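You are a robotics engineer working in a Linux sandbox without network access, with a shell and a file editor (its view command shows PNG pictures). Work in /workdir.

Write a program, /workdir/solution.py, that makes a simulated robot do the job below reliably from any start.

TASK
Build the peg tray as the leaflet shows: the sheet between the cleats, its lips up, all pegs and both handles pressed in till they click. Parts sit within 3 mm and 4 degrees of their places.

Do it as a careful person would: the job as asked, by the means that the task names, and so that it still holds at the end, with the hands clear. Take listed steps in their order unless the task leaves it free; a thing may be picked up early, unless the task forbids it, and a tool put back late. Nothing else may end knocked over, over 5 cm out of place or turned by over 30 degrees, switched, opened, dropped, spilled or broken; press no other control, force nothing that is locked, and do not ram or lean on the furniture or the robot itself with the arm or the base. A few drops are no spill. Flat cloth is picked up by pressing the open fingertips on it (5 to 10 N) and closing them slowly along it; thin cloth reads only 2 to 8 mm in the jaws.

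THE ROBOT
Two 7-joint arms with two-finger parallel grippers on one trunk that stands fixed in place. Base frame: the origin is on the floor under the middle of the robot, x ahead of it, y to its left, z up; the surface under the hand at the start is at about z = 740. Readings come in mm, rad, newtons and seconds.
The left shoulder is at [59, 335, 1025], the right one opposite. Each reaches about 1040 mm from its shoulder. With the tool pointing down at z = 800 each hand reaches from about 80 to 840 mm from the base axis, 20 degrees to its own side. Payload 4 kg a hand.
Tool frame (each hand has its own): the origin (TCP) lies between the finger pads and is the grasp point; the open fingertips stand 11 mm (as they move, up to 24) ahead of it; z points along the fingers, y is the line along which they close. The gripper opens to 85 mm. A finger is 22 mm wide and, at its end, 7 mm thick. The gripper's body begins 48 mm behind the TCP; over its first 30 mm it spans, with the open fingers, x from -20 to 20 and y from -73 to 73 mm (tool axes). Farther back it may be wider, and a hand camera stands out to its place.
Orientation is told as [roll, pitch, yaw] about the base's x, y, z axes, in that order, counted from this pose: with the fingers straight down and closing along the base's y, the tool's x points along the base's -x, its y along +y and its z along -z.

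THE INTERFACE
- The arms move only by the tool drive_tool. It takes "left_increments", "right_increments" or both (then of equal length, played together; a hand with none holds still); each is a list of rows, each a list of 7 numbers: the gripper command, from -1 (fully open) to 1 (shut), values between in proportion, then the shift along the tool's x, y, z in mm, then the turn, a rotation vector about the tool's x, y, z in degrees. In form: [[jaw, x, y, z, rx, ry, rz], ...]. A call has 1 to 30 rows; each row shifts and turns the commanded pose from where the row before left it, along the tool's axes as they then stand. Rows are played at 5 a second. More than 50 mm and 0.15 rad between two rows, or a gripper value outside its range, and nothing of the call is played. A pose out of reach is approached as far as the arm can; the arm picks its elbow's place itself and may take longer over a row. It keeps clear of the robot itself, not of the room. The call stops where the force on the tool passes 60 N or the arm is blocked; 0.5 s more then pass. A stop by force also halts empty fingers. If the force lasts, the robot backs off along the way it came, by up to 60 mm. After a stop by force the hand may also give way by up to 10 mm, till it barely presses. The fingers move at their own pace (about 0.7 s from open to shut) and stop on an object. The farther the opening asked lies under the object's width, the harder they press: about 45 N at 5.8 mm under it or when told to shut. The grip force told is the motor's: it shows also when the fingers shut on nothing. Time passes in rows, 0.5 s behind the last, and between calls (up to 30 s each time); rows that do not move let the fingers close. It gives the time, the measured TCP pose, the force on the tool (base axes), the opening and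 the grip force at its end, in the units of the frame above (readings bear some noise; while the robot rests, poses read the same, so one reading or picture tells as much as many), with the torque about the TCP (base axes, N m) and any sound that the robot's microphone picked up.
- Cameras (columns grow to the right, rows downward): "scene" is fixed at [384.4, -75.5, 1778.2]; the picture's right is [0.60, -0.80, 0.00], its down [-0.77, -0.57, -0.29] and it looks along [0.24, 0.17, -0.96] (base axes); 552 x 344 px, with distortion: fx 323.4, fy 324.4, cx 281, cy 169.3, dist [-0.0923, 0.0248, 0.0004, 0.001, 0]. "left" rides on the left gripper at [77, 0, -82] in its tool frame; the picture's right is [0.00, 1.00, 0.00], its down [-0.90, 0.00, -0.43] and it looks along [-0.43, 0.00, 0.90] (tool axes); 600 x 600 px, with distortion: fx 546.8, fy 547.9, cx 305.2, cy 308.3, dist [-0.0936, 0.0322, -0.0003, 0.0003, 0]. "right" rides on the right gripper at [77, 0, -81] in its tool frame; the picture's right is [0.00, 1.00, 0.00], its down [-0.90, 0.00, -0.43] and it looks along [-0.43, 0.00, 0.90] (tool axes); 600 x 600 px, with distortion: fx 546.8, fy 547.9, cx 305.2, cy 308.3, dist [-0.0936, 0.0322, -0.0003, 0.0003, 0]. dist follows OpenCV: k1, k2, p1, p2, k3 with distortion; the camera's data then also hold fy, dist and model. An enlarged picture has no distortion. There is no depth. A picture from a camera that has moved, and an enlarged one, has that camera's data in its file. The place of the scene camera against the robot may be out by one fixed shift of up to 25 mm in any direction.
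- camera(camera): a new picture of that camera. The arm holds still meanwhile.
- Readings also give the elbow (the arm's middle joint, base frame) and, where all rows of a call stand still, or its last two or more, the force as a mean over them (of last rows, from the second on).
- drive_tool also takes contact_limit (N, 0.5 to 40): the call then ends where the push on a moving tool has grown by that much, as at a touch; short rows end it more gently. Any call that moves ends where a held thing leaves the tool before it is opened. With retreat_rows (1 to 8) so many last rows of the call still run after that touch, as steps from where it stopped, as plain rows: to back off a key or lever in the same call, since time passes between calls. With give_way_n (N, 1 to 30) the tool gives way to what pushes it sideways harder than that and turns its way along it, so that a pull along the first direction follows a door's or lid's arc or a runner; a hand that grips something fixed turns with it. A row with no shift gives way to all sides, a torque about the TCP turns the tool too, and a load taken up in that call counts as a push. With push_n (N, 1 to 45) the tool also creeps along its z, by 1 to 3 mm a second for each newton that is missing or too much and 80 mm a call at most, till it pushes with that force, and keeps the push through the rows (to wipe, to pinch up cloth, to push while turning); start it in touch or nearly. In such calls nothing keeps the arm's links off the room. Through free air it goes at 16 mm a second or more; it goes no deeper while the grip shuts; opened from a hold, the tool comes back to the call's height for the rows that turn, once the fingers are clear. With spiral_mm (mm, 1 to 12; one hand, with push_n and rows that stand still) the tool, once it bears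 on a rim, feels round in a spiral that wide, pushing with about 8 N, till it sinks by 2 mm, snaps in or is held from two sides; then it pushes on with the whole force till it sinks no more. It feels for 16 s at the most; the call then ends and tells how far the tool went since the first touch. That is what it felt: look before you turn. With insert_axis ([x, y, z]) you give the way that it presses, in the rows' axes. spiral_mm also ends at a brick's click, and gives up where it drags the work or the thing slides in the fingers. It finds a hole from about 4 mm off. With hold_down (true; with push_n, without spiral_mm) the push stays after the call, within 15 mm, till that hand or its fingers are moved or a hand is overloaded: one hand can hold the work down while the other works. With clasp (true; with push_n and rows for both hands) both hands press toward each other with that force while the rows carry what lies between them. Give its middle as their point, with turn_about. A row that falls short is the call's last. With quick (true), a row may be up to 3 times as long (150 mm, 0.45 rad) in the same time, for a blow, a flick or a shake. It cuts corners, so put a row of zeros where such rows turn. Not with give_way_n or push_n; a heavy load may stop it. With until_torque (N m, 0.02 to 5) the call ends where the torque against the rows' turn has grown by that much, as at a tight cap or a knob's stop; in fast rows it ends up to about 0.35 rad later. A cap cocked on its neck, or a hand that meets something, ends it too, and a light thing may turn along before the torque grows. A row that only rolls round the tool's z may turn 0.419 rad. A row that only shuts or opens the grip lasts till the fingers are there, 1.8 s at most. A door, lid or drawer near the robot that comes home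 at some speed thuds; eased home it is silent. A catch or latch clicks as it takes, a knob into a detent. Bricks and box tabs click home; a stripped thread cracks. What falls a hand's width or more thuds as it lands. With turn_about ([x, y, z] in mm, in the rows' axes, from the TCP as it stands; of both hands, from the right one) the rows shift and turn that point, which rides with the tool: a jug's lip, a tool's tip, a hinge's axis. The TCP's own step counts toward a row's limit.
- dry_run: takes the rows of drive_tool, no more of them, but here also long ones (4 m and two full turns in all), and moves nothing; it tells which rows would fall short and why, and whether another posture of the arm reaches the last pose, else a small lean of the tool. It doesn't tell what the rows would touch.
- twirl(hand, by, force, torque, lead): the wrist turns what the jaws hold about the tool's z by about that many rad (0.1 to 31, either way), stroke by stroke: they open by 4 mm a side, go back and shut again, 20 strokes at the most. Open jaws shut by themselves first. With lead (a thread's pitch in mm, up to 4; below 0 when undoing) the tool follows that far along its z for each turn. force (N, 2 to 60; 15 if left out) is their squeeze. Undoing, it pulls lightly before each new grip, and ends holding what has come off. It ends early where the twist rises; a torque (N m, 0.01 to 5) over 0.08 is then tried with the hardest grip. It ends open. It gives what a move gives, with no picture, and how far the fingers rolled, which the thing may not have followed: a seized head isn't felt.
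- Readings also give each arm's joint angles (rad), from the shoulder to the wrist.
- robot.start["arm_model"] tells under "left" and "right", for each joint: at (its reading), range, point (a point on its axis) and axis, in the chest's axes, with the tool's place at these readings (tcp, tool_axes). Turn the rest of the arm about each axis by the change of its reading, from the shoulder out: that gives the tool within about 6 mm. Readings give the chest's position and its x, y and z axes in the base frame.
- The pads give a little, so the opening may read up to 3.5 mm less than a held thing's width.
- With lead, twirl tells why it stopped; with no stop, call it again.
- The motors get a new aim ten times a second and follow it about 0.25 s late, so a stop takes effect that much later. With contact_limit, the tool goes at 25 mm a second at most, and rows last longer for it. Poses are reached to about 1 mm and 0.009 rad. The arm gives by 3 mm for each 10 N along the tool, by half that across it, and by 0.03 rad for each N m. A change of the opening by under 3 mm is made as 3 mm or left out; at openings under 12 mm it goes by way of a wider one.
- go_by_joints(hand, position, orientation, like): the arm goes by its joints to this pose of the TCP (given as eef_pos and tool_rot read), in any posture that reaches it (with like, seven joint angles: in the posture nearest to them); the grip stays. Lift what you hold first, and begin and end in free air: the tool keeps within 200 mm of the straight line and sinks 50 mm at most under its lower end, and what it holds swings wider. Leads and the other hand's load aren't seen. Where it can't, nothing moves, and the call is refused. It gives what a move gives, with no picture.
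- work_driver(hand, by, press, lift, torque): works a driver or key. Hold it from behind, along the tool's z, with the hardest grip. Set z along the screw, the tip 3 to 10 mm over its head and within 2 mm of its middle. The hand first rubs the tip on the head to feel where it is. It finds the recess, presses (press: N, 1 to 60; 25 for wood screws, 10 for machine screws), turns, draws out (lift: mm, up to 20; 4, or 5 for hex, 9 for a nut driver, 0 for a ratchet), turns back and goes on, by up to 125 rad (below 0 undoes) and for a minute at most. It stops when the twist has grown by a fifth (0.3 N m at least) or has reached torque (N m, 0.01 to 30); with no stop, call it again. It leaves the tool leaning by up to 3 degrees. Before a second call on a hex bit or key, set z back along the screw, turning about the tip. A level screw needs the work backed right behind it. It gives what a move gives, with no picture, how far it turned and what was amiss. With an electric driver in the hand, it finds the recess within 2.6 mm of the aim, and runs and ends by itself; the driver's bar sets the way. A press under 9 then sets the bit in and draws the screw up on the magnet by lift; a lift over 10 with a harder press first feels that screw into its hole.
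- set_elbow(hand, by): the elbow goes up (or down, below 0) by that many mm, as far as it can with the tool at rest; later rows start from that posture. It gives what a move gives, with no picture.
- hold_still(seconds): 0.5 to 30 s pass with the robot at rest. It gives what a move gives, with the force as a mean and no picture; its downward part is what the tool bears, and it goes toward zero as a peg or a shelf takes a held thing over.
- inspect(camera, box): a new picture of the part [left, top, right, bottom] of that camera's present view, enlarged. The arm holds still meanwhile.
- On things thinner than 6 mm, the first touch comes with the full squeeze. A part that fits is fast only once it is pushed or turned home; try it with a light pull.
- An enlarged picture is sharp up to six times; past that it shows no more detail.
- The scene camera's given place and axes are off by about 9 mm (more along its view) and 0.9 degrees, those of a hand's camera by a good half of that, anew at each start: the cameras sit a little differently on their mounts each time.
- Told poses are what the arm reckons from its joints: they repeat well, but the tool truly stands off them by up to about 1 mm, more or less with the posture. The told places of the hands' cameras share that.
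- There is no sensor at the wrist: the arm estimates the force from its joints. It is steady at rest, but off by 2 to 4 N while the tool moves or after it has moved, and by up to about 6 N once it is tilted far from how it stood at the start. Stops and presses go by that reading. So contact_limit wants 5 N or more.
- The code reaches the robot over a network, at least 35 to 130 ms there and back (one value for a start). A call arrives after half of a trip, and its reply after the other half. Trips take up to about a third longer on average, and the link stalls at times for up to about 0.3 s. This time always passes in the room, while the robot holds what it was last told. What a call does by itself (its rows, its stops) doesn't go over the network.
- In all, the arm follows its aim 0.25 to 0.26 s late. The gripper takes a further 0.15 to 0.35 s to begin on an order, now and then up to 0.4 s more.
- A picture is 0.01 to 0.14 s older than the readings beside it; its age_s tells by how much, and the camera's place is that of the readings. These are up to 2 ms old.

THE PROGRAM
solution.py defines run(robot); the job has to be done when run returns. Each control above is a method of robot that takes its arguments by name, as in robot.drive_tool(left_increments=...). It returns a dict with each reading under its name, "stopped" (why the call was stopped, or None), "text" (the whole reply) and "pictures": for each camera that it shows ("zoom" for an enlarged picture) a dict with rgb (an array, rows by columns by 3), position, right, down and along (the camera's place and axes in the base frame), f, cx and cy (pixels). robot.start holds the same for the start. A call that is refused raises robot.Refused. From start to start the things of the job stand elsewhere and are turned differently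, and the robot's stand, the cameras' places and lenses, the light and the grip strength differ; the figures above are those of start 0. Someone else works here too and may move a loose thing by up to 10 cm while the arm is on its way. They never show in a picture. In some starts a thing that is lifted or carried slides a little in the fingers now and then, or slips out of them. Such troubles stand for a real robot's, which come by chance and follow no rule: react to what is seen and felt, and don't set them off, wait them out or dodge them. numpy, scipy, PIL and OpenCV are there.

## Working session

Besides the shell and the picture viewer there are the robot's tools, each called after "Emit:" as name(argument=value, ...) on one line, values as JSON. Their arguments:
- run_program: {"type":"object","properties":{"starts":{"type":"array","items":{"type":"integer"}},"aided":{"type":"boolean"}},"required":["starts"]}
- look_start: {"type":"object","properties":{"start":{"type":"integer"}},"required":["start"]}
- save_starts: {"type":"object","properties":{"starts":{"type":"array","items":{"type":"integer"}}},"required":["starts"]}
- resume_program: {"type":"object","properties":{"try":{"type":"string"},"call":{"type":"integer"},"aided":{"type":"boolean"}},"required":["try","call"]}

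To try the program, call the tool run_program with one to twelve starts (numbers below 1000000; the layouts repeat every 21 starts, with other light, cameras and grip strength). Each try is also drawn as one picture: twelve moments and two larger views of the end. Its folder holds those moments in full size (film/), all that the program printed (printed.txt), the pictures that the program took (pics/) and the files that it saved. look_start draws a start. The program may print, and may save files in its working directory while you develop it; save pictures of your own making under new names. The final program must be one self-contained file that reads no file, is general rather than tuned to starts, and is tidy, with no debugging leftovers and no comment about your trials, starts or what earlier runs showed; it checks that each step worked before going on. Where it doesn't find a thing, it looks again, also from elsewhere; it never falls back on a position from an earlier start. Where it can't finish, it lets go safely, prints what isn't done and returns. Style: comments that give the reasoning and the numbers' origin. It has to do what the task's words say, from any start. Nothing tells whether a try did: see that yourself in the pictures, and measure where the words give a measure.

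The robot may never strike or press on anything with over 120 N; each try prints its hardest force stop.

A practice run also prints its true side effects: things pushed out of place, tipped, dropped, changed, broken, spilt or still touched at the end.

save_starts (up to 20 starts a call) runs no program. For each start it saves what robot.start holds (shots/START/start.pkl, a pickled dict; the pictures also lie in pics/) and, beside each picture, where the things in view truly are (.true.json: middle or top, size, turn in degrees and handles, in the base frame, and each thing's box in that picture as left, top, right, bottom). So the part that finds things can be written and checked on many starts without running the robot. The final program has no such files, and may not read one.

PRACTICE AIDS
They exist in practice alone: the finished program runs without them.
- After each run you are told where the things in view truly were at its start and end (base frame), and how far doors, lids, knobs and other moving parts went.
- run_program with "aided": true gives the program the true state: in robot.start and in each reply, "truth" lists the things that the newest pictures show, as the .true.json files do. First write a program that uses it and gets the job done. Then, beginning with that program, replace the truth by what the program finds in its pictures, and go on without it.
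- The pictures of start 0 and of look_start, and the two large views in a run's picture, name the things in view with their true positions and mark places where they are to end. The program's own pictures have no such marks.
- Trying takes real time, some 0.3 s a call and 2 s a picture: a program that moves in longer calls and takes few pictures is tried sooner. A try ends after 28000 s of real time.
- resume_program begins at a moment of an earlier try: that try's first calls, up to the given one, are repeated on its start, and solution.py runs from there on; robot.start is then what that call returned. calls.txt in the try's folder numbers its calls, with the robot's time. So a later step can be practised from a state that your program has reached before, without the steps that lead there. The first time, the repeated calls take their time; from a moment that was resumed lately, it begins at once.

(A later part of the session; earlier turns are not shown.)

Emit:
run_program(starts=[105,106,107,108,109,110,111,112,113,114,115,116])

```text
start 105: the program ran to its end; ended at 1187 s after 518 calls; force stops 0; side effects: none; picture: runs/053_start105/film.png
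truly, at the start (base frame, mm): tray board middle [682.0, 187.0, 750.0], turned -110.0 degrees; facing sheet middle [685.0, 534.0, 749.0], turned 174.0 degrees; locating peg middle [555.0, -52.0, 761.0], turned -90.0 degrees; locating peg middle [555.0, -100.0, 761.0], turned -90.0 degrees; locating peg middle [555.0, -148.0, 761.0], turned -90.0 degrees; locating peg middle [605.0, -52.0, 761.0], turned -90.0 degrees; locating peg middle [605.0, -100.0, 761.0], turned -90.0 degrees; locating peg middle [605.0, -148.0, 761.0], turned -90.0 degrees; carrying handle middle [740.0, -65.0, 775.0], turned -90.0 degrees; carrying handle middle [740.0, -135.0, 775.0], turned -90.0 degrees
truly, at the end (base frame, mm): tray board middle [682.0, 186.0, 750.0], turned -110.0 degrees; facing sheet middle [683.0, 186.0, 765.0], turned -110.0 degrees; locating peg middle [602.0, 110.0, 762.0], turned -70.0 degrees; locating peg middle [636.0, 203.0, 761.0], turned -60.0 degrees; locating peg middle [671.0, 297.0, 761.0], turned -48.0 degrees; locating peg middle [694.0, 76.0, 762.0], turned -71.0 degrees; locating peg middle [728.0, 169.0, 761.0], turned -60.0 degrees; locating peg middle [763.0, 263.0, 761.0], turned -60.0 degrees; carrying handle middle [726.0, 66.0, 760.0], turned -118.0 degrees; carrying handle middle [628.0, 39.0, 775.0], turned -110.0 degrees
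handle: the left arm can't reach there
handle: it can't be reached
handle: it can't be reached
handle: it can't be reached
handle: it can't be reached
handle: it can't be reached
handle: it can't be reached
Not done: 1 of 2 handles

start 106: the program ran to its end; ended at 678 s after 394 calls; force stops 0; side effects: none; picture: runs/053_start106/film.png
truly, at the start (base frame, mm): tray board middle [651.0, 194.0, 750.0], turned -82.0 degrees; facing sheet middle [670.0, 601.0, 749.0], turned 67.0 degrees; locating peg middle [555.0, -52.0, 761.0], turned -90.0 degrees; locating peg middle [555.0, -100.0, 761.0], turned -90.0 degrees; locating peg middle [555.0, -148.0, 761.0], turned -90.0 degrees; locating peg middle [605.0, -52.0, 761.0], turned -90.0 degrees; locating peg middle [605.0, -100.0, 761.0], turned -90.0 degrees; locating peg middle [605.0, -148.0, 761.0], turned -90.0 degrees; carrying handle middle [740.0, -65.0, 775.0], turned -90.0 degrees; carrying handle middle [740.0, -135.0, 775.0], turned -90.0 degrees
truly, at the end (base frame, mm): tray board middle [651.0, 194.0, 750.0], turned -82.0 degrees; facing sheet middle [652.0, 194.0, 765.0], turned 98.0 degrees; locating peg middle [617.0, 88.0, 761.0], turned -71.0 degrees; locating peg middle [603.0, 187.0, 761.0], turned -63.0 degrees; locating peg middle [588.0, 286.0, 761.0], turned -50.0 degrees; locating peg middle [714.0, 102.0, 761.0], turned -71.0 degrees; locating peg middle [700.0, 201.0, 761.0], turned -62.0 degrees; locating peg middle [686.0, 300.0, 761.0], turned -50.0 degrees; carrying handle middle [629.0, 350.0, 775.0], turned -82.0 degrees; carrying handle middle [673.0, 39.0, 775.0], turned -82.0 degrees
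The tray is built.

start 107: the program ran to its end; ended at 717 s after 396 calls; force stops 0; side effects: none; picture: runs/053_start107/film.png
truly, at the start (base frame, mm): tray board middle [705.0, 181.0, 750.0], turned 1.0 degrees; facing sheet middle [738.0, 419.0, 749.0], turned -179.0 degrees; locating peg middle [555.0, -102.0, 761.0], turned -90.0 degrees; locating peg middle [555.0, -150.0, 761.0], turned -90.0 degrees; locating peg middle [555.0, -198.0, 761.0], turned -90.0 degrees; locating peg middle [605.0, -102.0, 761.0], turned -90.0 degrees; locating peg middle [605.0, -150.0, 761.0], turned -90.0 degrees; locating peg middle [605.0, -198.0, 761.0], turned -90.0 degrees; carrying handle middle [740.0, -115.0, 775.0], turned -90.0 degrees; carrying handle middle [740.0, -185.0, 775.0], turned -90.0 degrees
truly, at the end (base frame, mm): tray board middle [705.0, 180.0, 750.0], turned 1.0 degrees; facing sheet middle [706.0, 179.0, 765.0], turned -179.0 degrees; locating peg middle [604.0, 227.0, 762.0], turned -57.0 degrees; locating peg middle [705.0, 229.0, 762.0], turned -54.0 degrees; locating peg middle [804.0, 231.0, 762.0], turned -51.0 degrees; locating peg middle [606.0, 129.0, 761.0], turned -69.0 degrees; locating peg middle [706.0, 131.0, 761.0], turned -69.0 degrees; locating peg middle [806.0, 133.0, 762.0], turned -67.0 degrees; carrying handle middle [862.0, 183.0, 775.0], turned 1.0 degrees; carrying handle middle [548.0, 177.0, 775.0], turned 1.0 degrees
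The tray is built.

start 108: the program ran to its end; ended at 905 s after 489 calls; force stops 0; side effects: none; picture: runs/053_start108/film.png
truly, at the start (base frame, mm): tray board middle [693.0, 244.0, 750.0], turned 170.0 degrees; facing sheet middle [705.0, 599.0, 749.0], turned -128.0 degrees; locating peg middle [555.0, -52.0, 761.0], turned -90.0 degrees; locating peg middle [555.0, -100.0, 761.0], turned -90.0 degrees; locating peg middle [555.0, -148.0, 761.0], turned -90.0 degrees; locating peg middle [605.0, -52.0, 761.0], turned -90.0 degrees; locating peg middle [605.0, -100.0, 761.0], turned -90.0 degrees; locating peg middle [605.0, -148.0, 761.0], turned -90.0 degrees; carrying handle middle [740.0, -65.0, 775.0], turned -90.0 degrees; carrying handle middle [740.0, -135.0, 775.0], turned -90.0 degrees
truly, at the end (base frame, mm): tray board middle [694.0, 243.0, 750.0], turned 170.0 degrees; facing sheet middle [694.0, 244.0, 765.0], turned 171.0 degrees; locating peg middle [785.0, 179.0, 762.0], turned -61.0 degrees; locating peg middle [686.0, 195.0, 761.0], turned -58.0 degrees; locating peg middle [588.0, 211.0, 762.0], turned -59.0 degrees; locating peg middle [801.0, 275.0, 761.0], turned -56.0 degrees; locating peg middle [702.0, 292.0, 762.0], turned -49.0 degrees; locating peg middle [603.0, 308.0, 762.0], turned -48.0 degrees; carrying handle middle [849.0, 217.0, 775.0], turned -10.0 degrees; carrying handle middle [539.0, 269.0, 775.0], turned -10.0 degrees
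handle: it slipped out of the jaws
The tray is built.

start 109: the program ran to its end; ended at 709 s after 397 calls; force stops 0; side effects: none; picture: runs/053_start109/film.png
truly, at the start (base frame, mm): tray board middle [669.0, 129.0, 750.0], turned -99.0 degrees; facing sheet middle [792.0, 478.0, 749.0], turned -1.0 degrees; locating peg middle [555.0, -102.0, 761.0], turned -90.0 degrees; locating peg middle [555.0, -150.0, 761.0], turned -90.0 degrees; locating peg middle [555.0, -198.0, 761.0], turned -90.0 degrees; locating peg middle [605.0, -102.0, 761.0], turned -90.0 degrees; locating peg middle [605.0, -150.0, 761.0], turned -90.0 degrees; locating peg middle [605.0, -198.0, 761.0], turned -90.0 degrees; carrying handle middle [740.0, -115.0, 775.0], turned -90.0 degrees; carrying handle middle [740.0, -185.0, 775.0], turned -90.0 degrees
truly, at the end (base frame, mm): tray board middle [670.0, 129.0, 750.0], turned -99.0 degrees; facing sheet middle [670.0, 128.0, 765.0], turned 80.0 degrees; locating peg middle [605.0, 38.0, 761.0], turned -78.0 degrees; locating peg middle [622.0, 137.0, 761.0], turned -69.0 degrees; locating peg middle [638.0, 235.0, 761.0], turned -50.0 degrees; locating peg middle [702.0, 22.0, 761.0], turned -79.0 degrees; locating peg middle [718.0, 121.0, 762.0], turned -69.0 degrees; locating peg middle [735.0, 219.0, 761.0], turned -58.0 degrees; carrying handle middle [696.0, 284.0, 775.0], turned -99.0 degrees; carrying handle middle [644.0, -26.0, 775.0], turned -100.0 degrees
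The tray is built.

start 110: the program ran to its end; ended at 688 s after 388 calls; force stops 0; side effects: none; picture: runs/053_start110/film.png
truly, at the start (base frame, mm): tray board middle [671.0, 146.0, 750.0], turned -2.0 degrees; facing sheet middle [744.0, 428.0, 749.0], turned -3.0 degrees; locating peg middle [555.0, -152.0, 761.0], turned -90.0 degrees; locating peg middle [555.0, -200.0, 761.0], turned -90.0 degrees; locating peg middle [555.0, -248.0, 761.0], turned -90.0 degrees; locating peg middle [605.0, -152.0, 761.0], turned -90.0 degrees; locating peg middle [605.0, -200.0, 761.0], turned -90.0 degrees; locating peg middle [605.0, -248.0, 761.0], turned -90.0 degrees; carrying handle middle [740.0, -165.0, 775.0], turned -90.0 degrees; carrying handle middle [740.0, -235.0, 775.0], turned -90.0 degrees
truly, at the end (base frame, mm): tray board middle [671.0, 147.0, 750.0], turned -2.0 degrees; facing sheet middle [671.0, 147.0, 765.0], turned -2.0 degrees; locating peg middle [572.0, 199.0, 762.0], turned -61.0 degrees; locating peg middle [672.0, 196.0, 761.0], turned -57.0 degrees; locating peg middle [772.0, 193.0, 762.0], turned -56.0 degrees; locating peg middle [570.0, 101.0, 761.0], turned -71.0 degrees; locating peg middle [670.0, 98.0, 761.0], turned -52.0 degrees; locating peg middle [770.0, 95.0, 761.0], turned -69.0 degrees; carrying handle middle [828.0, 143.0, 775.0], turned -2.0 degrees; carrying handle middle [514.0, 152.0, 775.0], turned -2.0 degrees
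The tray is built.

start 111: the program ran to its end; ended at 742 s after 412 calls; force stops 0; side effects: none; picture: runs/053_start111/film.png
truly, at the start (base frame, mm): tray board middle [679.0, 174.0, 750.0], turned 145.0 degrees; facing sheet middle [732.0, 572.0, 749.0], turned -170.0 degrees; locating peg middle [555.0, -52.0, 761.0], turned -90.0 degrees; locating peg middle [555.0, -100.0, 761.0], turned -90.0 degrees; locating peg middle [555.0, -148.0, 761.0], turned -90.0 degrees; locating peg middle [605.0, -52.0, 761.0], turned -90.0 degrees; locating peg middle [605.0, -100.0, 761.0], turned -90.0 degrees; locating peg middle [605.0, -148.0, 761.0], turned -90.0 degrees; carrying handle middle [740.0, -65.0, 775.0], turned -90.0 degrees; carrying handle middle [740.0, -135.0, 775.0], turned -90.0 degrees
truly, at the end (base frame, mm): tray board middle [680.0, 174.0, 750.0], turned 145.0 degrees; facing sheet middle [679.0, 175.0, 765.0], turned 145.0 degrees; locating peg middle [734.0, 77.0, 761.0], turned -77.0 degrees; locating peg middle [652.0, 134.0, 761.0], turned -64.0 degrees; locating peg middle [570.0, 191.0, 762.0], turned -60.0 degrees; locating peg middle [790.0, 158.0, 761.0], turned -74.0 degrees; locating peg middle [708.0, 215.0, 761.0], turned -64.0 degrees; locating peg middle [625.0, 272.0, 761.0], turned -50.0 degrees; carrying handle middle [809.0, 85.0, 775.0], turned -34.0 degrees; carrying handle middle [551.0, 264.0, 775.0], turned -35.0 degrees
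The tray is built.

start 112: the program ran to its end; ended at 682 s after 385 calls; force stops 0; side effects: none; picture: runs/053_start112/film.png
truly, at the start (base frame, mm): tray board middle [698.0, 247.0, 750.0], turned -18.0 degrees; facing sheet middle [727.0, 528.0, 749.0], turned 173.0 degrees; locating peg middle [555.0, -2.0, 761.0], turned -90.0 degrees; locating peg middle [555.0, -50.0, 761.0], turned -90.0 degrees; locating peg middle [555.0, -98.0, 761.0], turned -90.0 degrees; locating peg middle [605.0, -2.0, 761.0], turned -90.0 degrees; locating peg middle [605.0, -50.0, 761.0], turned -90.0 degrees; locating peg middle [605.0, -98.0, 761.0], turned -90.0 degrees; carrying handle middle [740.0, -15.0, 775.0], turned -90.0 degrees; carrying handle middle [740.0, -85.0, 775.0], turned -90.0 degrees
truly, at the end (base frame, mm): tray board middle [698.0, 248.0, 750.0], turned -18.0 degrees; facing sheet middle [699.0, 248.0, 765.0], turned 162.0 degrees; locating peg middle [779.0, 171.0, 761.0], turned -78.0 degrees; locating peg middle [684.0, 201.0, 761.0], turned -58.0 degrees; locating peg middle [588.0, 232.0, 761.0], turned -57.0 degrees; locating peg middle [809.0, 264.0, 761.0], turned -69.0 degrees; locating peg middle [713.0, 295.0, 762.0], turned -58.0 degrees; locating peg middle [618.0, 325.0, 761.0], turned -46.0 degrees; carrying handle middle [848.0, 200.0, 775.0], turned -18.0 degrees; carrying handle middle [549.0, 296.0, 775.0], turned -18.0 degrees
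The tray is built.

start 113: the program ran to its end; ended at 702 s after 406 calls; force stops 0; side effects: none; picture: runs/053_start113/film.png
truly, at the start (base frame, mm): tray board middle [738.0, 173.0, 750.0], turned -22.0 degrees; facing sheet middle [758.0, 534.0, 749.0], turned -41.0 degrees; locating peg middle [605.0, -102.0, 761.0], turned -90.0 degrees; locating peg middle [605.0, -150.0, 761.0], turned -90.0 degrees; locating peg middle [605.0, -198.0, 761.0], turned -90.0 degrees; locating peg middle [655.0, -102.0, 761.0], turned -90.0 degrees; locating peg middle [655.0, -150.0, 761.0], turned -90.0 degrees; locating peg middle [655.0, -198.0, 761.0], turned -90.0 degrees; carrying handle middle [790.0, -115.0, 775.0], turned -90.0 degrees; carrying handle middle [790.0, -185.0, 775.0], turned -90.0 degrees
truly, at the end (base frame, mm): tray board middle [738.0, 173.0, 750.0], turned -22.0 degrees; facing sheet middle [738.0, 174.0, 765.0], turned 158.0 degrees; locating peg middle [813.0, 90.0, 762.0], turned -73.0 degrees; locating peg middle [720.0, 128.0, 762.0], turned -72.0 degrees; locating peg middle [627.0, 165.0, 761.0], turned -64.0 degrees; locating peg middle [850.0, 181.0, 762.0], turned -61.0 degrees; locating peg middle [757.0, 219.0, 761.0], turned -61.0 degrees; locating peg middle [664.0, 256.0, 761.0], turned -61.0 degrees; carrying handle middle [884.0, 115.0, 775.0], turned -22.0 degrees; carrying handle middle [593.0, 232.0, 775.0], turned -22.0 degrees
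The tray is built.

start 114: the program ran to its end; ended at 711 s after 406 calls; force stops 0; side effects: none; picture: runs/053_start114/film.png
truly, at the start (base frame, mm): tray board middle [639.0, 195.0, 750.0], turned -81.0 degrees; facing sheet middle [694.0, 549.0, 749.0], turned 9.0 degrees; locating peg middle [555.0, -52.0, 761.0], turned -90.0 degrees; locating peg middle [555.0, -100.0, 761.0], turned -90.0 degrees; locating peg middle [555.0, -148.0, 761.0], turned -90.0 degrees; locating peg middle [605.0, -52.0, 761.0], turned -90.0 degrees; locating peg middle [605.0, -100.0, 761.0], turned -90.0 degrees; locating peg middle [605.0, -148.0, 761.0], turned -90.0 degrees; carrying handle middle [740.0, -65.0, 775.0], turned -90.0 degrees; carrying handle middle [740.0, -135.0, 775.0], turned -90.0 degrees
truly, at the end (base frame, mm): tray board middle [638.0, 194.0, 750.0], turned -80.0 degrees; facing sheet middle [638.0, 194.0, 765.0], turned 100.0 degrees; locating peg middle [607.0, 87.0, 761.0], turned -69.0 degrees; locating peg middle [590.0, 186.0, 761.0], turned -70.0 degrees; locating peg middle [573.0, 285.0, 761.0], turned -59.0 degrees; locating peg middle [703.0, 104.0, 762.0], turned -70.0 degrees; locating peg middle [687.0, 202.0, 761.0], turned -60.0 degrees; locating peg middle [670.0, 301.0, 761.0], turned -50.0 degrees; carrying handle middle [612.0, 349.0, 775.0], turned -81.0 degrees; carrying handle middle [665.0, 39.0, 775.0], turned -80.0 degrees
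The tray is built.

start 115: the program ran to its end; ended at 707 s after 386 calls; force stops 0; side effects: none; picture: runs/053_start115/film.png
truly, at the start (base frame, mm): tray board middle [682.0, 126.0, 750.0], turned 10.0 degrees; facing sheet middle [687.0, 440.0, 749.0], turned 16.0 degrees; locating peg middle [555.0, -102.0, 761.0], turned -90.0 degrees; locating peg middle [555.0, -150.0, 761.0], turned -90.0 degrees; locating peg middle [555.0, -198.0, 761.0], turned -90.0 degrees; locating peg middle [605.0, -102.0, 761.0], turned -90.0 degrees; locating peg middle [605.0, -150.0, 761.0], turned -90.0 degrees; locating peg middle [605.0, -198.0, 761.0], turned -90.0 degrees; carrying handle middle [740.0, -115.0, 775.0], turned -90.0 degrees; carrying handle middle [740.0, -185.0, 775.0], turned -90.0 degrees
truly, at the end (base frame, mm): tray board middle [683.0, 125.0, 750.0], turned 10.0 degrees; facing sheet middle [683.0, 125.0, 765.0], turned 10.0 degrees; locating peg middle [576.0, 157.0, 762.0], turned -69.0 degrees; locating peg middle [675.0, 174.0, 761.0], turned -59.0 degrees; locating peg middle [774.0, 190.0, 761.0], turned -51.0 degrees; locating peg middle [593.0, 61.0, 761.0], turned -70.0 degrees; locating peg middle [691.0, 77.0, 761.0], turned -70.0 degrees; locating peg middle [790.0, 94.0, 761.0], turned -70.0 degrees; carrying handle middle [838.0, 151.0, 775.0], turned 10.0 degrees; carrying handle middle [528.0, 99.0, 775.0], turned 9.0 degrees
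The tray is built.

start 116: the program ran to its end; ended at 731 s after 423 calls; force stops 0; side effects: none; picture: runs/053_start116/film.png
truly, at the start (base frame, mm): tray board middle [743.0, 156.0, 750.0], turned 15.0 degrees; facing sheet middle [771.0, 458.0, 749.0], turned 21.0 degrees; locating peg middle [605.0, -102.0, 761.0], turned -90.0 degrees; locating peg middle [605.0, -150.0, 761.0], turned -90.0 degrees; locating peg middle [605.0, -198.0, 761.0], turned -90.0 degrees; locating peg middle [655.0, -102.0, 761.0], turned -90.0 degrees; locating peg middle [655.0, -150.0, 761.0], turned -90.0 degrees; locating peg middle [655.0, -198.0, 761.0], turned -90.0 degrees; carrying handle middle [790.0, -115.0, 775.0], turned -90.0 degrees; carrying handle middle [790.0, -185.0, 775.0], turned -90.0 degrees
truly, at the end (base frame, mm): tray board middle [743.0, 158.0, 750.0], turned 15.0 degrees; facing sheet middle [743.0, 158.0, 765.0], turned 15.0 degrees; locating peg middle [634.0, 179.0, 761.0], turned -65.0 degrees; locating peg middle [730.0, 205.0, 761.0], turned -62.0 degrees; locating peg middle [827.0, 231.0, 761.0], turned -55.0 degrees; locating peg middle [659.0, 85.0, 761.0], turned -74.0 degrees; locating peg middle [756.0, 111.0, 761.0], turned -64.0 degrees; locating peg middle [853.0, 137.0, 761.0], turned -64.0 degrees; carrying handle middle [895.0, 199.0, 775.0], turned 15.0 degrees; carrying handle middle [592.0, 117.0, 775.0], turned 15.0 degrees
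sheet: it slipped out of the jaws
The tray is built.
```

```bash
cd /workdir; md5sum solution.py dev/final_v2.py; ls runs/053_start105; cat runs/053_start105/printed.txt; wc -l runs/053_start105/calls.txt; wc -l src/*
```

```text
f031d89e4de1d7c407b970ba674b5d98  solution.py
f031d89e4de1d7c407b970ba674b5d98  dev/final_v2.py
calls.txt
film
film.png
pics
printed.txt
solution.py
handle: the left arm can't reach there
handle: it can't be reached
handle: it can't be reached
handle: it can't be reached
handle: it can't be reached
handle: it can't be reached
handle: it can't be reached
Not done: 1 of 2 handles
505 runs/053_start105/calls.txt
  171 src/1_head.py
  322 src/2_view.py
  302 src/3_solid.py
  322 src/4_arm.py
  145 src/5_cell.py
  177 src/6_sheet.py
  448 src/7_parts.py
   62 src/9_run.py
 1949 total
```

View /workdir/runs/053_start105/film.png

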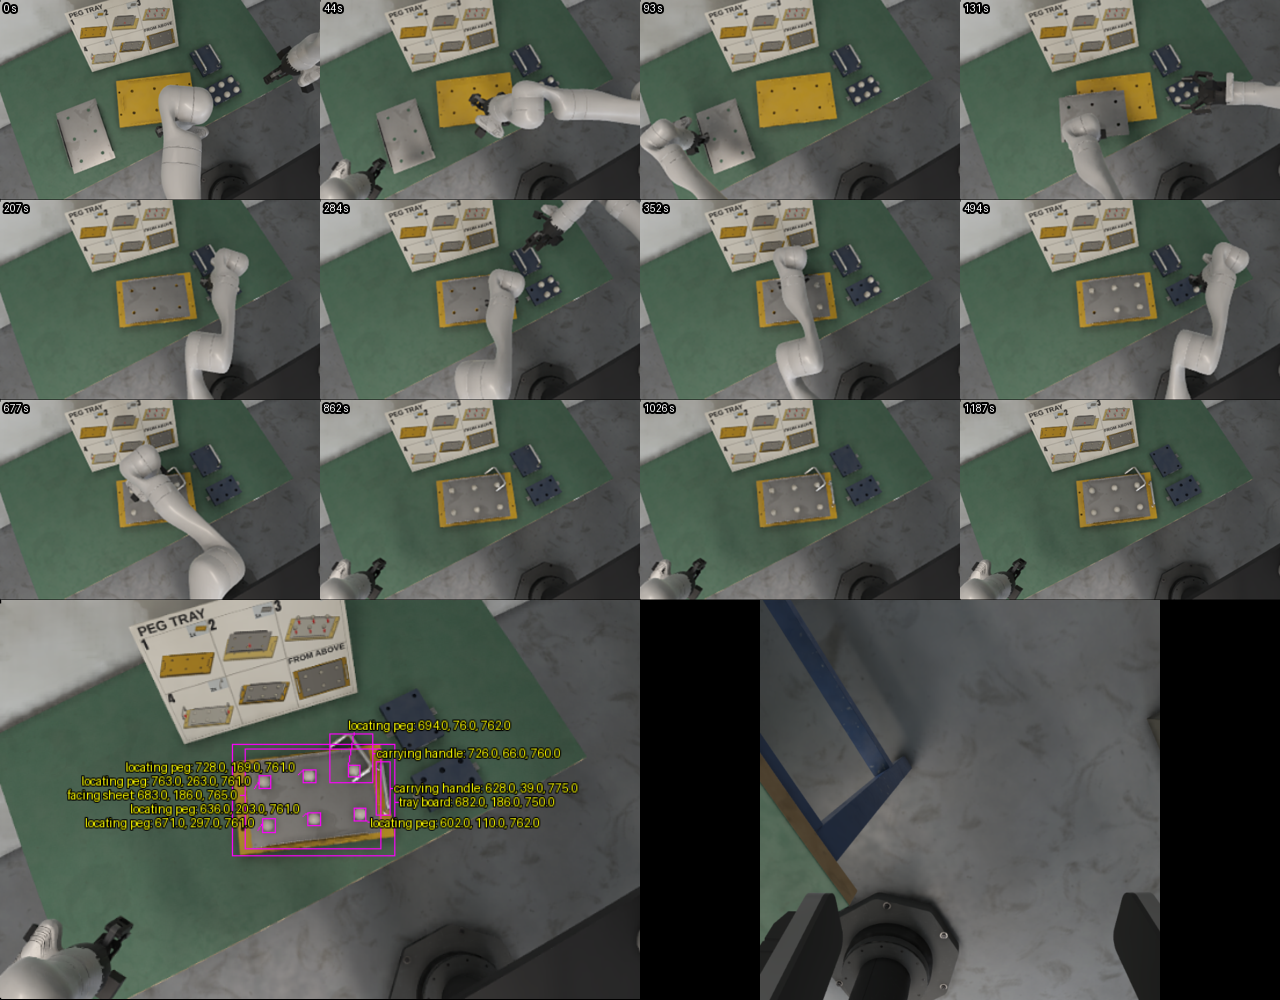

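```bash
cd /workdir; cat src/7_parts.py
```

```text
# ---------------------------------------------------------------- finding pegs and handles

LEVEL = np.eye(3)
LIKELY, SURE = 0.44, 0.58       # marks of a fit: a wrong one gets some 0.35, a right one 0.5 to 0.9
ENTERED = 8.0       # a part that is less high over its seat has its pins' bevels in the board
PRESS = 24.0        # N; the catches take up to 20, and under much more a part slides in a weak grip
TAMP = 38.0         # N; over the 30 that the task allows for a push fit, far under the arm's stop at 60
ON_TOP = np.array([9, 9, 0, 0, 0, 0.2])     # the spread of a part that stands in its stand


def pegs_in(view, off_tray):
    fits = [PEG.fit([view], upright(*spot[:2, 3], PEG_STAND_Z), LEVEL, ON_TOP, 4, True)
            for score, spot in spots(view, PEG_STAND_Z + HEAD_SIDE) if score > 0.7 and off_tray(spot)]
    return [frame for frame, mark in fits if mark > SURE]


def handles_in(view, off_tray):
    """Bars are also found on the leaflet and along edges. The handles stand side by side, 70 mm
    apart, so each bar is tried with a fellow on either side of it; the pair that fits best wins."""
    def fitted(frame):
        return HANDLE.search([view], [frame] * 4, LEVEL, 0.4 * ON_TOP, True)

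    best = (2 * LIKELY, [])
    for bar in [bar for _, bar in bars(view, HANDLE_STAND_Z + BAR_Z, legs=False) if off_tray(bar)][:8]:
        first, mark = fitted(shifted(bar, -BAR_Z * UP))
        for fellow in filter(off_tray, first @ pose(grid([0], (-70, 70)))) if mark > LIKELY else ():
            second, second_mark = fitted(fellow)
            distance, angle = gap(second, fellow)
            if distance < BAR_R + 2 and angle < 4 * DEG and mark + second_mark > best[0]:
                best = (mark + second_mark, [first, second])
    return best[1]


def take_stock(cell):
    """Finds the parts in their stands. Those nearest to the board are used first."""
    terrain = cell.terrain
    terrain.learn(cell.find_board(cell.left))
    # A lip or a cleat looks like a bar; taken to be as high as one, it seems to lie beside the board.
    # No part in a stand is within 20 mm of the board, even where the two touch.
    tray = terrain.under(apply(cell.board, BOARD_CORNERS), 20)
    for point in cell.places(cell.right, cell.board[:3, 3] + [-50, -300, 0]):
        view = cell.survey(cell.right, point)
        for kind, finder in ((PEG, pegs_in), (HANDLE, handles_in)):
            found = finder(view, lambda frame: not tray[terrain.cells(frame[:3, 3])])
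            if len(found) > len(cell.stock[kind]):
                cell.stock[kind] = sorted(found, key=lambda frame: gap(frame, cell.board)[0])
        if all(len(frames) >= kind.count for kind, frames in cell.stock.items()):
            break
    if not cell.parts():
        raise Setback("none is to be seen")
    dbg("found", *[f for _, f in cell.parts()])
    # A stand with its lugs reaches up to 36 mm beyond its parts.
    for kind, frames in cell.stock.items():
        if frames:
            terrain.stands[terrain.under(np.concatenate(apply(np.array(frames), kind.points)), 36)] = kind.stand_z
    cell.stands_place = np.mean([frame[:3, 3] for _, frame in cell.parts()], 0)


def study(cell, kind, hint):
    """The pose of a part that lies anyhow about that pose of its middle, and the fit's mark."""
    point = hint[:3, 3]
    arm = min(cell.arms, key=lambda arm: np.linalg.norm(point - arm.shoulder))
    cell.other(arm).park()
    arm.travel(arm.viewpoint(point, 300), opening=85)
    views = [arm.look(point, kind.span), *itertools.islice(arm.views_of(point, kind.span, 45 * DEG), 2)]
    for spread in (kind.astray, 0.4 * kind.astray):
        frame, mark = kind.search(views, hint @ kind.attitudes @ pose(-kind.middle), hint[:3, :3], spread)
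        hint = kind.pivot(frame, hint[:3, :3])
    dbg("studied", kind.name, frame, "tilt", tilt_of(frame) / DEG, "mark", mark, len(views)); stray_truth(cell, kind, frame, views)
    # A fit may come out up to 5 mm low. Pins can go into holes, but nothing goes into the table.
    body = apply(frame, np.concatenate(kind.body))
    in_ground = (cell.terrain.ground(body) - body[:, 2]).max()
    below = max(TABLE_Z - apply(frame, kind.points)[:, 2].min(), in_ground * (in_ground < 5), 0)
    if below > 5 or any(gap(kind.pivot(other), kind.pivot(frame))[0] < 10 for _, other in cell.parts()):
        mark = 0.0
    return shifted(frame, below * UP), mark


def hints_of(cell, kind, holes, aside):
    """Rough poses of the middles of all that looks like such a part and isn't accounted for, best
    first. It may well have dropped into one of these holes. The views are taken so far aside."""
    views = [cell.survey(cell.right, cell.stands_place + [aside / 2, y, 0]) for y in (30 - aside / 2, -200 - aside)]
    views += [cell.survey(cell.left, cell.board[:3, 3] + [x + aside / 2, y + aside, 0])
              for x, y in ((0, 330), (-80, 0))]
    views.append(cell.find_board(cell.left))
    terrain, hints = cell.terrain, []
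    terrain.draw(cell.board, cell.parts())
    known = np.concatenate([np.zeros((1, 3))] + [apply(frame, other.points) for other, frame in cell.parts()])
    for view in views:
        for frame in holes:
            if view.shows(apply(frame, kind.points)).all():
                found, mark = kind.search([view], [frame] * 5, LEVEL, 0.2 * kind.astray, True)
                if mark > LIKELY:
                    hints.append((2 * mark, kind.pivot(found, frame[:3, :3])))
        for score, hint in kind.candidates(view, BOARD_Z + kind.seen_at):
            # Each is moved along the line of sight down to where there is room for it.
            pixel = view.pixel(hint[:3, 3])
            hint[:3, 3] = point = view.at_height(pixel, terrain.ground(hint[:3, 3]) + kind.seen_at)
            if (not terrain.barred[terrain.cells(point)]
                    and np.linalg.norm(view.pixel(known) - pixel, axis=1).min() > 7 * view.scale(point)):
                hints.append((score, hint))
    dbg("hints", *[x for h in sorted(hints, key=lambda h: -h[0])[:6] for x in (float(h[0]), h[1][:2, 3])])
    return [hint for _, hint in sorted(hints, key=lambda h: -h[0])]


def find_stray(cell, kind, holes):
    """Seeks a part that has been let go of, all over the table; then once more from elsewhere."""
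    cell.park()
    cell.note(cell.robot.hold_still(seconds=8))     # a peg rolls for some 10 s
    fits, tried = [(None, 0.0)], []
    for aside in (0, 160):
        most = len(tried) + 4
        for hint in hints_of(cell, kind, holes, aside):
            if len(tried) < most and fits[-1][1] < SURE and all(gap(hint, other)[0] > 18 for other in tried):
                tried.append(hint)
                fits.append(study(cell, kind, hint))
        frame, mark = max(fits, key=lambda fit: fit[1])
        if mark > (LIKELY + SURE) / 2 or aside and mark > LIKELY:
            return frame
    raise Impasse("it isn't to be seen")


# ---------------------------------------------------------------- planning

def rate(cell, kind, frame):
    """For each arm and hold: the strain of holding the part there, and which of its like poses has it."""
    frames = frame @ kind.twins
    tools = frames[:, None] @ kind.holds
    costs, downward = np.full((2, *tools.shape[:2]), np.inf), tools[..., 2, 2] < -0.4
    costs[:, downward] = [arm.strain(tools[downward]) for arm in cell.arms]
    for width in np.unique(kind.widths):
        some = np.isfinite(costs).any(0) & (kind.widths == width)
        costs[:, some] += np.where(cell.terrain.clears(tools[some], width), 0, np.inf)
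    return costs.min(1), frames, costs.argmin(1)


def plan(cell, kind, part, seat, astray):
    """The next move toward the seat: the arm, the hold's number, the part's pose and its goal, and
    whether that is the seat. A part that lies badly is first laid down better, twice if need be."""
    stops = [seat]
    if astray:
        for near in (cell.board[1, 3] + 330, cell.stands_place[1] - 160):
            spot = cell.terrain.free_spot([INLAND_X, near])
            stops += list(kind.lying_on(pose(spot) @ kind.rests, TABLE_Z))
    taken, parts, part_twin = rate(cell, kind, part)
    put, goals, goal_twin = (np.array(column) for column in zip(*(rate(cell, kind, stop) for stop in stops)))
    put += kind.costs
    put[0, :, ~kind.true] = np.inf
    rest = np.r_[0, np.full(len(stops) - 1, np.inf)]     # the cost from each stop on to the seat
    for _ in range(2):
        onward = (put + rest[:, None, None]).min(0)
        # A stop on the way costs as much as a lean of 60 degrees.
        rest[1:] = 1.5 + (put[1:] - kind.costs + onward).min((1, 2))
    costs = taken + put + rest[:, None, None]
    # The reckoning of the strain is rough, so the robot is asked about the best moves in turn.
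    for _ in range(20):
        stop, side, k = np.unravel_index(costs.argmin(), costs.shape)
        if np.isinf(costs.min()):
            break
        arm, hold = cell.arms[side], kind.holds[k]
        start, goal = parts[part_twin[side, k]], goals[stop, goal_twin[stop, side, k]]
        take, put = start @ hold, goal @ hold
        if arm.could(arm.above(backed(take, 40), CLEAR_Z), backed(take, 40), take,
                     shifted(take, 45 * UP), shifted(put, 45 * UP), put):
            dbg("plan", arm.name, "stop", stop, "cost", costs.min(), "true", kind.true[k], "hold", hold, "pick", start @ hold, "put", goal @ hold, "goal tilt", tilt_of(goal) / DEG)
            return arm, k, start, goal, stop == 0
        dbg("NOT-COULD", arm.name, start @ hold, goal @ hold)
        alike = (kind.holds[:, :3, :3] * hold[:3, :3]).sum((1, 2)) > 1 + 2 * np.cos(13 * DEG)
        costs[slice(1) if stop == 0 else slice(1, None), side, alike] = np.inf
    raise Impasse("it can't be reached")


# ---------------------------------------------------------------- handling

def pick(arm, kind, part, k, sunk):
    """Takes the part in that hold; gives its pose in the tool."""
    middle = apply(part, kind.middle)
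    arm.travel(arm.viewpoint(middle, 250), opening=85)
    spread = ON_TOP * [1, 1, 1, 1, 1, kind is HANDLE] * (0.3 if sunk else 0.15)
    part, mark = kind.search([arm.look(middle, kind.span)], [part] * 5, LEVEL, spread, sunk)
    dbg("refit", part, mark)
    if mark < LIKELY:
        raise Setback("it isn't where it was")
    tool, width = part @ kind.holds[k], kind.widths[k]
    arm.travel(backed(tool, 40), opening=width + 2 * JAW_ROOM)
    arm.settle(backed(tool, 18))
    # Of a handle that lies, the pads get 5 mm at best, so they go down to the ground.
    if arm.feel(backed(arm.aim, -18), 7) or kind is HANDLE and not sunk and arm.feel(shifted(arm.aim, -5 * UP), 6, 1):
        arm.drive([shifted(arm.tool, 0.4 * UP)] * 2)
        dbg("TOUCHED", (inverse(tool) @ arm.tool)[:3, 3], (arm.tool - tool)[:3, 3])
    if (inverse(tool) @ arm.tool)[2, 3] < -3:
        raise Setback("the fingers came down on something")
    arm.drive([arm.aim] * 2)
    grip = inverse(arm.tool) @ part
    grip[1, 3] = inverse(kind.holds[k])[1, 3]       # the jaws centre it
    arm.grasp(*((width - 2, width + 2) if kind.true[k] else (2 * STEM_R - 2, width + 5)))
    dbg("grasped", arm.opening, arm.reading("grasp_force"), arm.force)
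    return grip


def carry(arm, kind, grip, tool):
    """Takes the held part to that tool pose, or as near over it as is safe. It goes slowly and
    only as high as the things on its way ask: a part that falls far bounces off the table."""
    arm.go(shifted(arm.aim, (kind.pin_long + 5) * UP), step=6)
    # A place near the table's front edge is approached from behind.
    behind = [arm.above(shifted(tool, [INLAND_X - tool[0, 3], 0, 0]), 0)] if tool[0, 3] < INLAND_X - 60 else []
    poses = np.array([arm.aim] + arm.path([*behind, tool], 15))
    hand = np.concatenate([box_points(*box, 16) for box in hand_boxes(arm.opening)])
    lifts = arm.cell.terrain.lifts(poses, np.r_[hand, apply(grip, kind.points[::5])])
    # It climbs a row ahead of need and by 6 mm a row, for the arm rounds off its corners.
    rows = np.arange(len(poses))
    lifts = (lifts - 6 * (abs(rows[:, None] - rows) - 1).clip(0)).max(1)
    dbg("lifts", np.round(lifts).astype(int))
    poses = [arm.above(at, at[2, 3] + lift) for at, lift in zip(poses, lifts)]
    arm.play(arm.path(poses[:1], 10) + poses)


def leave(arm):
    arm.release()
    arm.go(backed(arm.aim, 40), step=15)


def set_down(arm, kind, grip, goal):
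    """Lays the part down there, till it is felt to touch."""
    above = shifted(goal @ inverse(grip), 18 * UP)
    carry(arm, kind, grip, above)
    arm.go(above, step=15)
    arm.feel(shifted(arm.aim, -24 * UP), 6, 2)
    arm.relax()
    leave(arm)


def check_grip(arm, grip):
    """A peg's pose in the tool by the hand's own camera; None where it has slid, for one view can't tell how."""
    held = arm.tool @ grip
    view = arm.look(apply(held, PEG.middle), PEG.span)
    found, mark = PEG.fit([view], held, held[:3, :3], 2 * np.eye(6)[0], 3)
    dbg("own", mark, inverse(held) @ found); own_truth(arm, PEG, held, found, view)
    return inverse(arm.tool) @ found if mark > LIKELY and gap(found, held)[0] < 1.2 else None


def watch(arm, kind, grip, seat, been_in):
    """The other hand looks at the held part and at its holes from two sides. Gives
    grip and seat as it sees them; what the two arms differ by is the same in both."""
    eye, held, views = arm.cell.other(arm), arm.tool @ grip, []
    rims = (kind.holes.holes[:, None] + 7 * circle(12)).reshape(-1, 3)
    pins = np.concatenate(kind.pins)
    marks = np.r_[apply(seat, rims), apply(held, np.r_[pins[::len(pins) // 16], kind.points[::len(kind.points) // 40]])]
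    for view in eye.views_of(apply(seat, (kind.pin_long + kind.top / 2) * UP), kind.span, 33 * DEG, marks):
        # The spacing of two holes tells how far away they are, as that of the handle's legs does.
        seen = kind.holes.measure(view, seat, 8, ANY_HEIGHT, 1)[0]
        if seen is None or view.shows(apply(held, kind.outline(view, held)[0])).mean() < 0.18:
            dbg("NOHOLE" if seen is None else "BLIND")
            continue
        if not views:
            seat = shifted(seen, (seat - seen)[2, 3] * UP)
        view.frame = seat @ inverse(seen) @ view.frame
        views.append(view)
        if len(views) == 2:
            break
    eye.park()
    if not views:
        # Pins that stick in their holes hide them still, and lift the light board: they have to go back down.
        if been_in:
            dbg("STUCK")
            return grip, seat
        raise Setback("it isn't to be seen with its holes")
    for spread in (kind.slide, 2.5 * kind.slide):
        found, mark = kind.search(views, [held], held[:3, :3], spread)
        dbg("watched", len(views), "mark", mark, "in seat", inverse(seat) @ found, "slid", inverse(held) @ found, "SLID" if gap(found, held)[0] > 4 or gap(found, held)[1] > 3 * DEG else ""); watch_truth(arm, kind, found, seat, views)
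        if mark > LIKELY:
            if kind is PEG and len(views) == 1:     # its size is too poor a measure of its distance
                sight = unit(found[:3, 3] - views[0].eye)
                found = shifted(found, sight * (sight @ (held - found)[:3, 3]))
            return inverse(arm.tool) @ found, seat
    dbg("UNSEEN")
    return grip, seat


def press(arm, height, limit, rest, place):
    """Lowers the aim in steps of some 4 N till a click, that force, or a slide in the jaws.
    Under load the arm swerves, which would cock a handle and drag the board; so each step
    also leads the tool back over its place and yields to what pushes it sideways."""
    cell = arm.cell
    for _ in range(24):
        force = arm.force - rest
        if cell.latched or force[2] > limit or height() < -2.5:
            break
        aside = 0.6 * (place - arm.tool[:3, 3]) + 0.2 * force * (force[2] > 3)
        arm.drive([shifted(arm.aim, aside * [1, 1, 0] - 3 * UP)] * 3)
        LOG.append("%.1f/%.0f,%.0f,%.0f%s" % (height(), *arm.force, "*" * cell.latched))


def aligned(arm, kind, grip, seat, height):
    """The tool pose that has the pins' ends that high over their holes, and the part as upright
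    as the arm's reach allows; what is left of its tilt, the holes take out."""
    ends = pose(-kind.pin_long * UP)
    goal = shifted(seat, height * UP)
    tilt = Rotation.from_matrix((inverse(goal) @ arm.tool @ grip)[:3, :3]).as_rotvec() * [1, 1, 0]
    for share in (0, 0.25, 0.5, 0.75, 1):
        tool = goal @ pose(axes=turn(share * tilt)) @ inverse(grip @ ends)
        if arm.stretch(tool) < ARM_REACH + 12:
            break
    return tool


def insert(arm, kind, grip, seat, limit, grope):
    """Pushes the held part into its seat; True where its pins went in."""
    def height():
        return (arm.tool @ grip)[2, 3] - seat[2, 3]

    above = aligned(arm, kind, grip, seat, 3)
    arm.settle(above)
    LOG.clear(); held_truth(arm, grip)
    rest, place = arm.force, above[:3, 3]
    # Pins that meet their holes sink under 10 N; more would only drag the board.
    press(arm, height, min(limit, 10), rest, place)
    if grope and height() > ENTERED:
        arm.drive([arm.aim] * 2, push_n=10, spiral_mm=3, insert_axis=(-UP @ arm.tool[:3, :3]).tolist())
        show(arm, "SPIRAL")
        place = arm.tool[:3, 3]
    inside = height() < ENTERED
    if inside:
        pinch = apply(inverse(grip), FINGERTIP * UP)
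        press(arm, height, limit, rest, place + apply(seat, pinch) - apply(above @ grip, pinch))
    dbg("pressed", arm.cell.latched, " ".join(LOG), "at", inverse(seat) @ arm.tool @ grip)
    arm.relax()
    return inside


def seat_part(arm, kind, grip, seat, fresh):
    """Puts the held part in its holes and presses it. Without a click it is drawn out and looked
    at again; when it goes in for the second time, it is left there for the fingertips."""
    cell, entries = arm.cell, 0
    # Held by one leg, a handle can't be pressed straight.
    firm = abs(apply(inverse(grip), FINGERTIP * UP)[0]) < LEG_X / 2
    carry(arm, kind, grip, aligned(arm, kind, grip, seat, 14))
    for attempt in range(6):
        # With the pins 14 mm up, a view from 33 degrees shows their ends clear of the holes.
        arm.go(aligned(arm, kind, grip, seat, 14), step=15)
        believed, grip = grip, check_grip(arm, grip) if fresh and kind is PEG and attempt == 0 else None
        if grip is None:
            grip, seat = watch(arm, kind, believed, seat, entries > 0)
            if attempt < 3 and gap(grip, believed)[1] > 5 * DEG:
                continue
        entries += insert(arm, kind, grip, seat, PRESS if firm else 9, attempt > firm)
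        # A part that holds against a pull of 10 N is left where it is, too.
        if cell.latched or entries > firm or arm.feel(shifted(arm.aim, 14 * UP), 10):
            leave(arm)
            return
    raise Setback("it didn't find its holes")


def tamp(cell, kind, place):
    """Presses a part home with the shut fingertips. Their lowest edge lies level,
    and across a handle's bar, so that the push is straight down."""
    cell.find_board(cell.left)
    seat = cell.board @ place
    top, plans = apply(seat, kind.top * UP), []
    for arm, lean, aside, twist in itertools.product(cell.arms, steps(10, 50, 4), steps(-45, 45, 15), (-1, 1)):
        heading = arm.bearing(top) + aside
        axes = attitude(heading + twist * np.pi / 2, leaning(heading, lean))
        tool = pose(top - axes @ [0, -7 * np.sign(axes[2, 1]), FINGERTIP], axes)
        if arm.reaches(tool) and (kind is PEG or abs(axes[:, 0] @ seat[:3, 0]) < np.cos(30 * DEG)):
            plans.append((lean + 0.1 * abs(aside), arm, tool))
    if not plans:
        raise Setback("it can't be reached")
    _, arm, tool = min(plans, key=lambda plan: plan[0])

    def height():
        return arm.tool[2, 3] - tool[2, 3]

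    cell.other(arm).park()
    arm.travel(shifted(tool, 40 * UP), opening=0)
    arm.settle(shifted(tool, 16 * UP))
    LOG.clear()
    rest = arm.force
    press(arm, height, TAMP, rest, tool[:3, 3])
    # A part that was home already can't click again, but it bears the whole push down there.
    cell.latched |= abs(height()) < (1.8 if kind is PEG else 0.5) and (arm.force - rest)[2] > TAMP
    dbg("TAMPED", arm.name, tool, cell.latched, " ".join(LOG))
    arm.relax()
    arm.go(shifted(arm.aim, 30 * UP), step=15)


class Errand:
    """One part on its way to its place on the board, with what is known of it between tries."""

    def __init__(self, cell, kind, place):
        self.cell, self.kind, self.place = cell, kind, place
        self.home = cell.stock[kind].pop(0) if cell.stock[kind] else None
        self.fresh = self.home is not None      # it is in its stand and hasn't been reached for yet
        self.laid = None                        # where it has just been laid down
        self.tamped = False

    def locate(self):
        """Its pose: in its stand, where it was laid down, or wherever a search finds it."""
        cell, kind, laid, self.laid = self.cell, self.kind, self.laid, None
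        if self.fresh:
            return self.home
        if laid is not None:
            cell.note(cell.robot.hold_still(seconds=4))
            frame, mark = study(cell, kind, kind.pivot(laid, upright(0, 0, 0, heading_of(laid[:3, 0]))[:3, :3]))
            if mark > SURE:
                return frame
        return find_stray(cell, kind, [cell.board @ self.place] + [self.home] * (self.home is not None))

    def advance(self):
        """Gets the part a step on; True once it has clicked."""
        cell, kind = self.cell, self.kind
        if cell.latched:
            return True
        part = self.locate()
        off = inverse(cell.board @ self.place) @ part
        in_holes = np.linalg.norm(off[:2, 3]) < 4 and off[2, 2] > np.cos(12 * DEG) and not self.tamped
        if in_holes or self.move(part) and not cell.latched:
            self.tamped = True
            tamp(cell, kind, self.place)
        return cell.latched

    def move(self, part):
        """Takes it to its seat (True), or to where it lies better."""
        cell, kind, board, fresh = self.cell, self.kind, self.cell.board, self.fresh
        cell.park()
        cell.terrain.draw(board, cell.parts())
        arm, k, part, goal, last = plan(cell, kind, part, board @ self.place, not fresh)
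        if last:
            # The two arms differ by up to 2 mm, so the one that does it looks for itself.
            cell.find_board(arm)
            if gap(cell.board, board)[0] > 8:
                return False
            goal = cell.board @ inverse(board) @ goal
        self.fresh = self.tamped = False
        grip = pick(arm, kind, part, k, fresh)
        try:
            if last:
                seat_part(arm, kind, grip, goal, fresh)
            else:
                set_down(arm, kind, grip, goal)
                self.laid = goal
        except Setback:
            if arm.holding and not cell.latched:
                cell.steady()
                set_down(arm, kind, grip, part)
            raise
        return last
```

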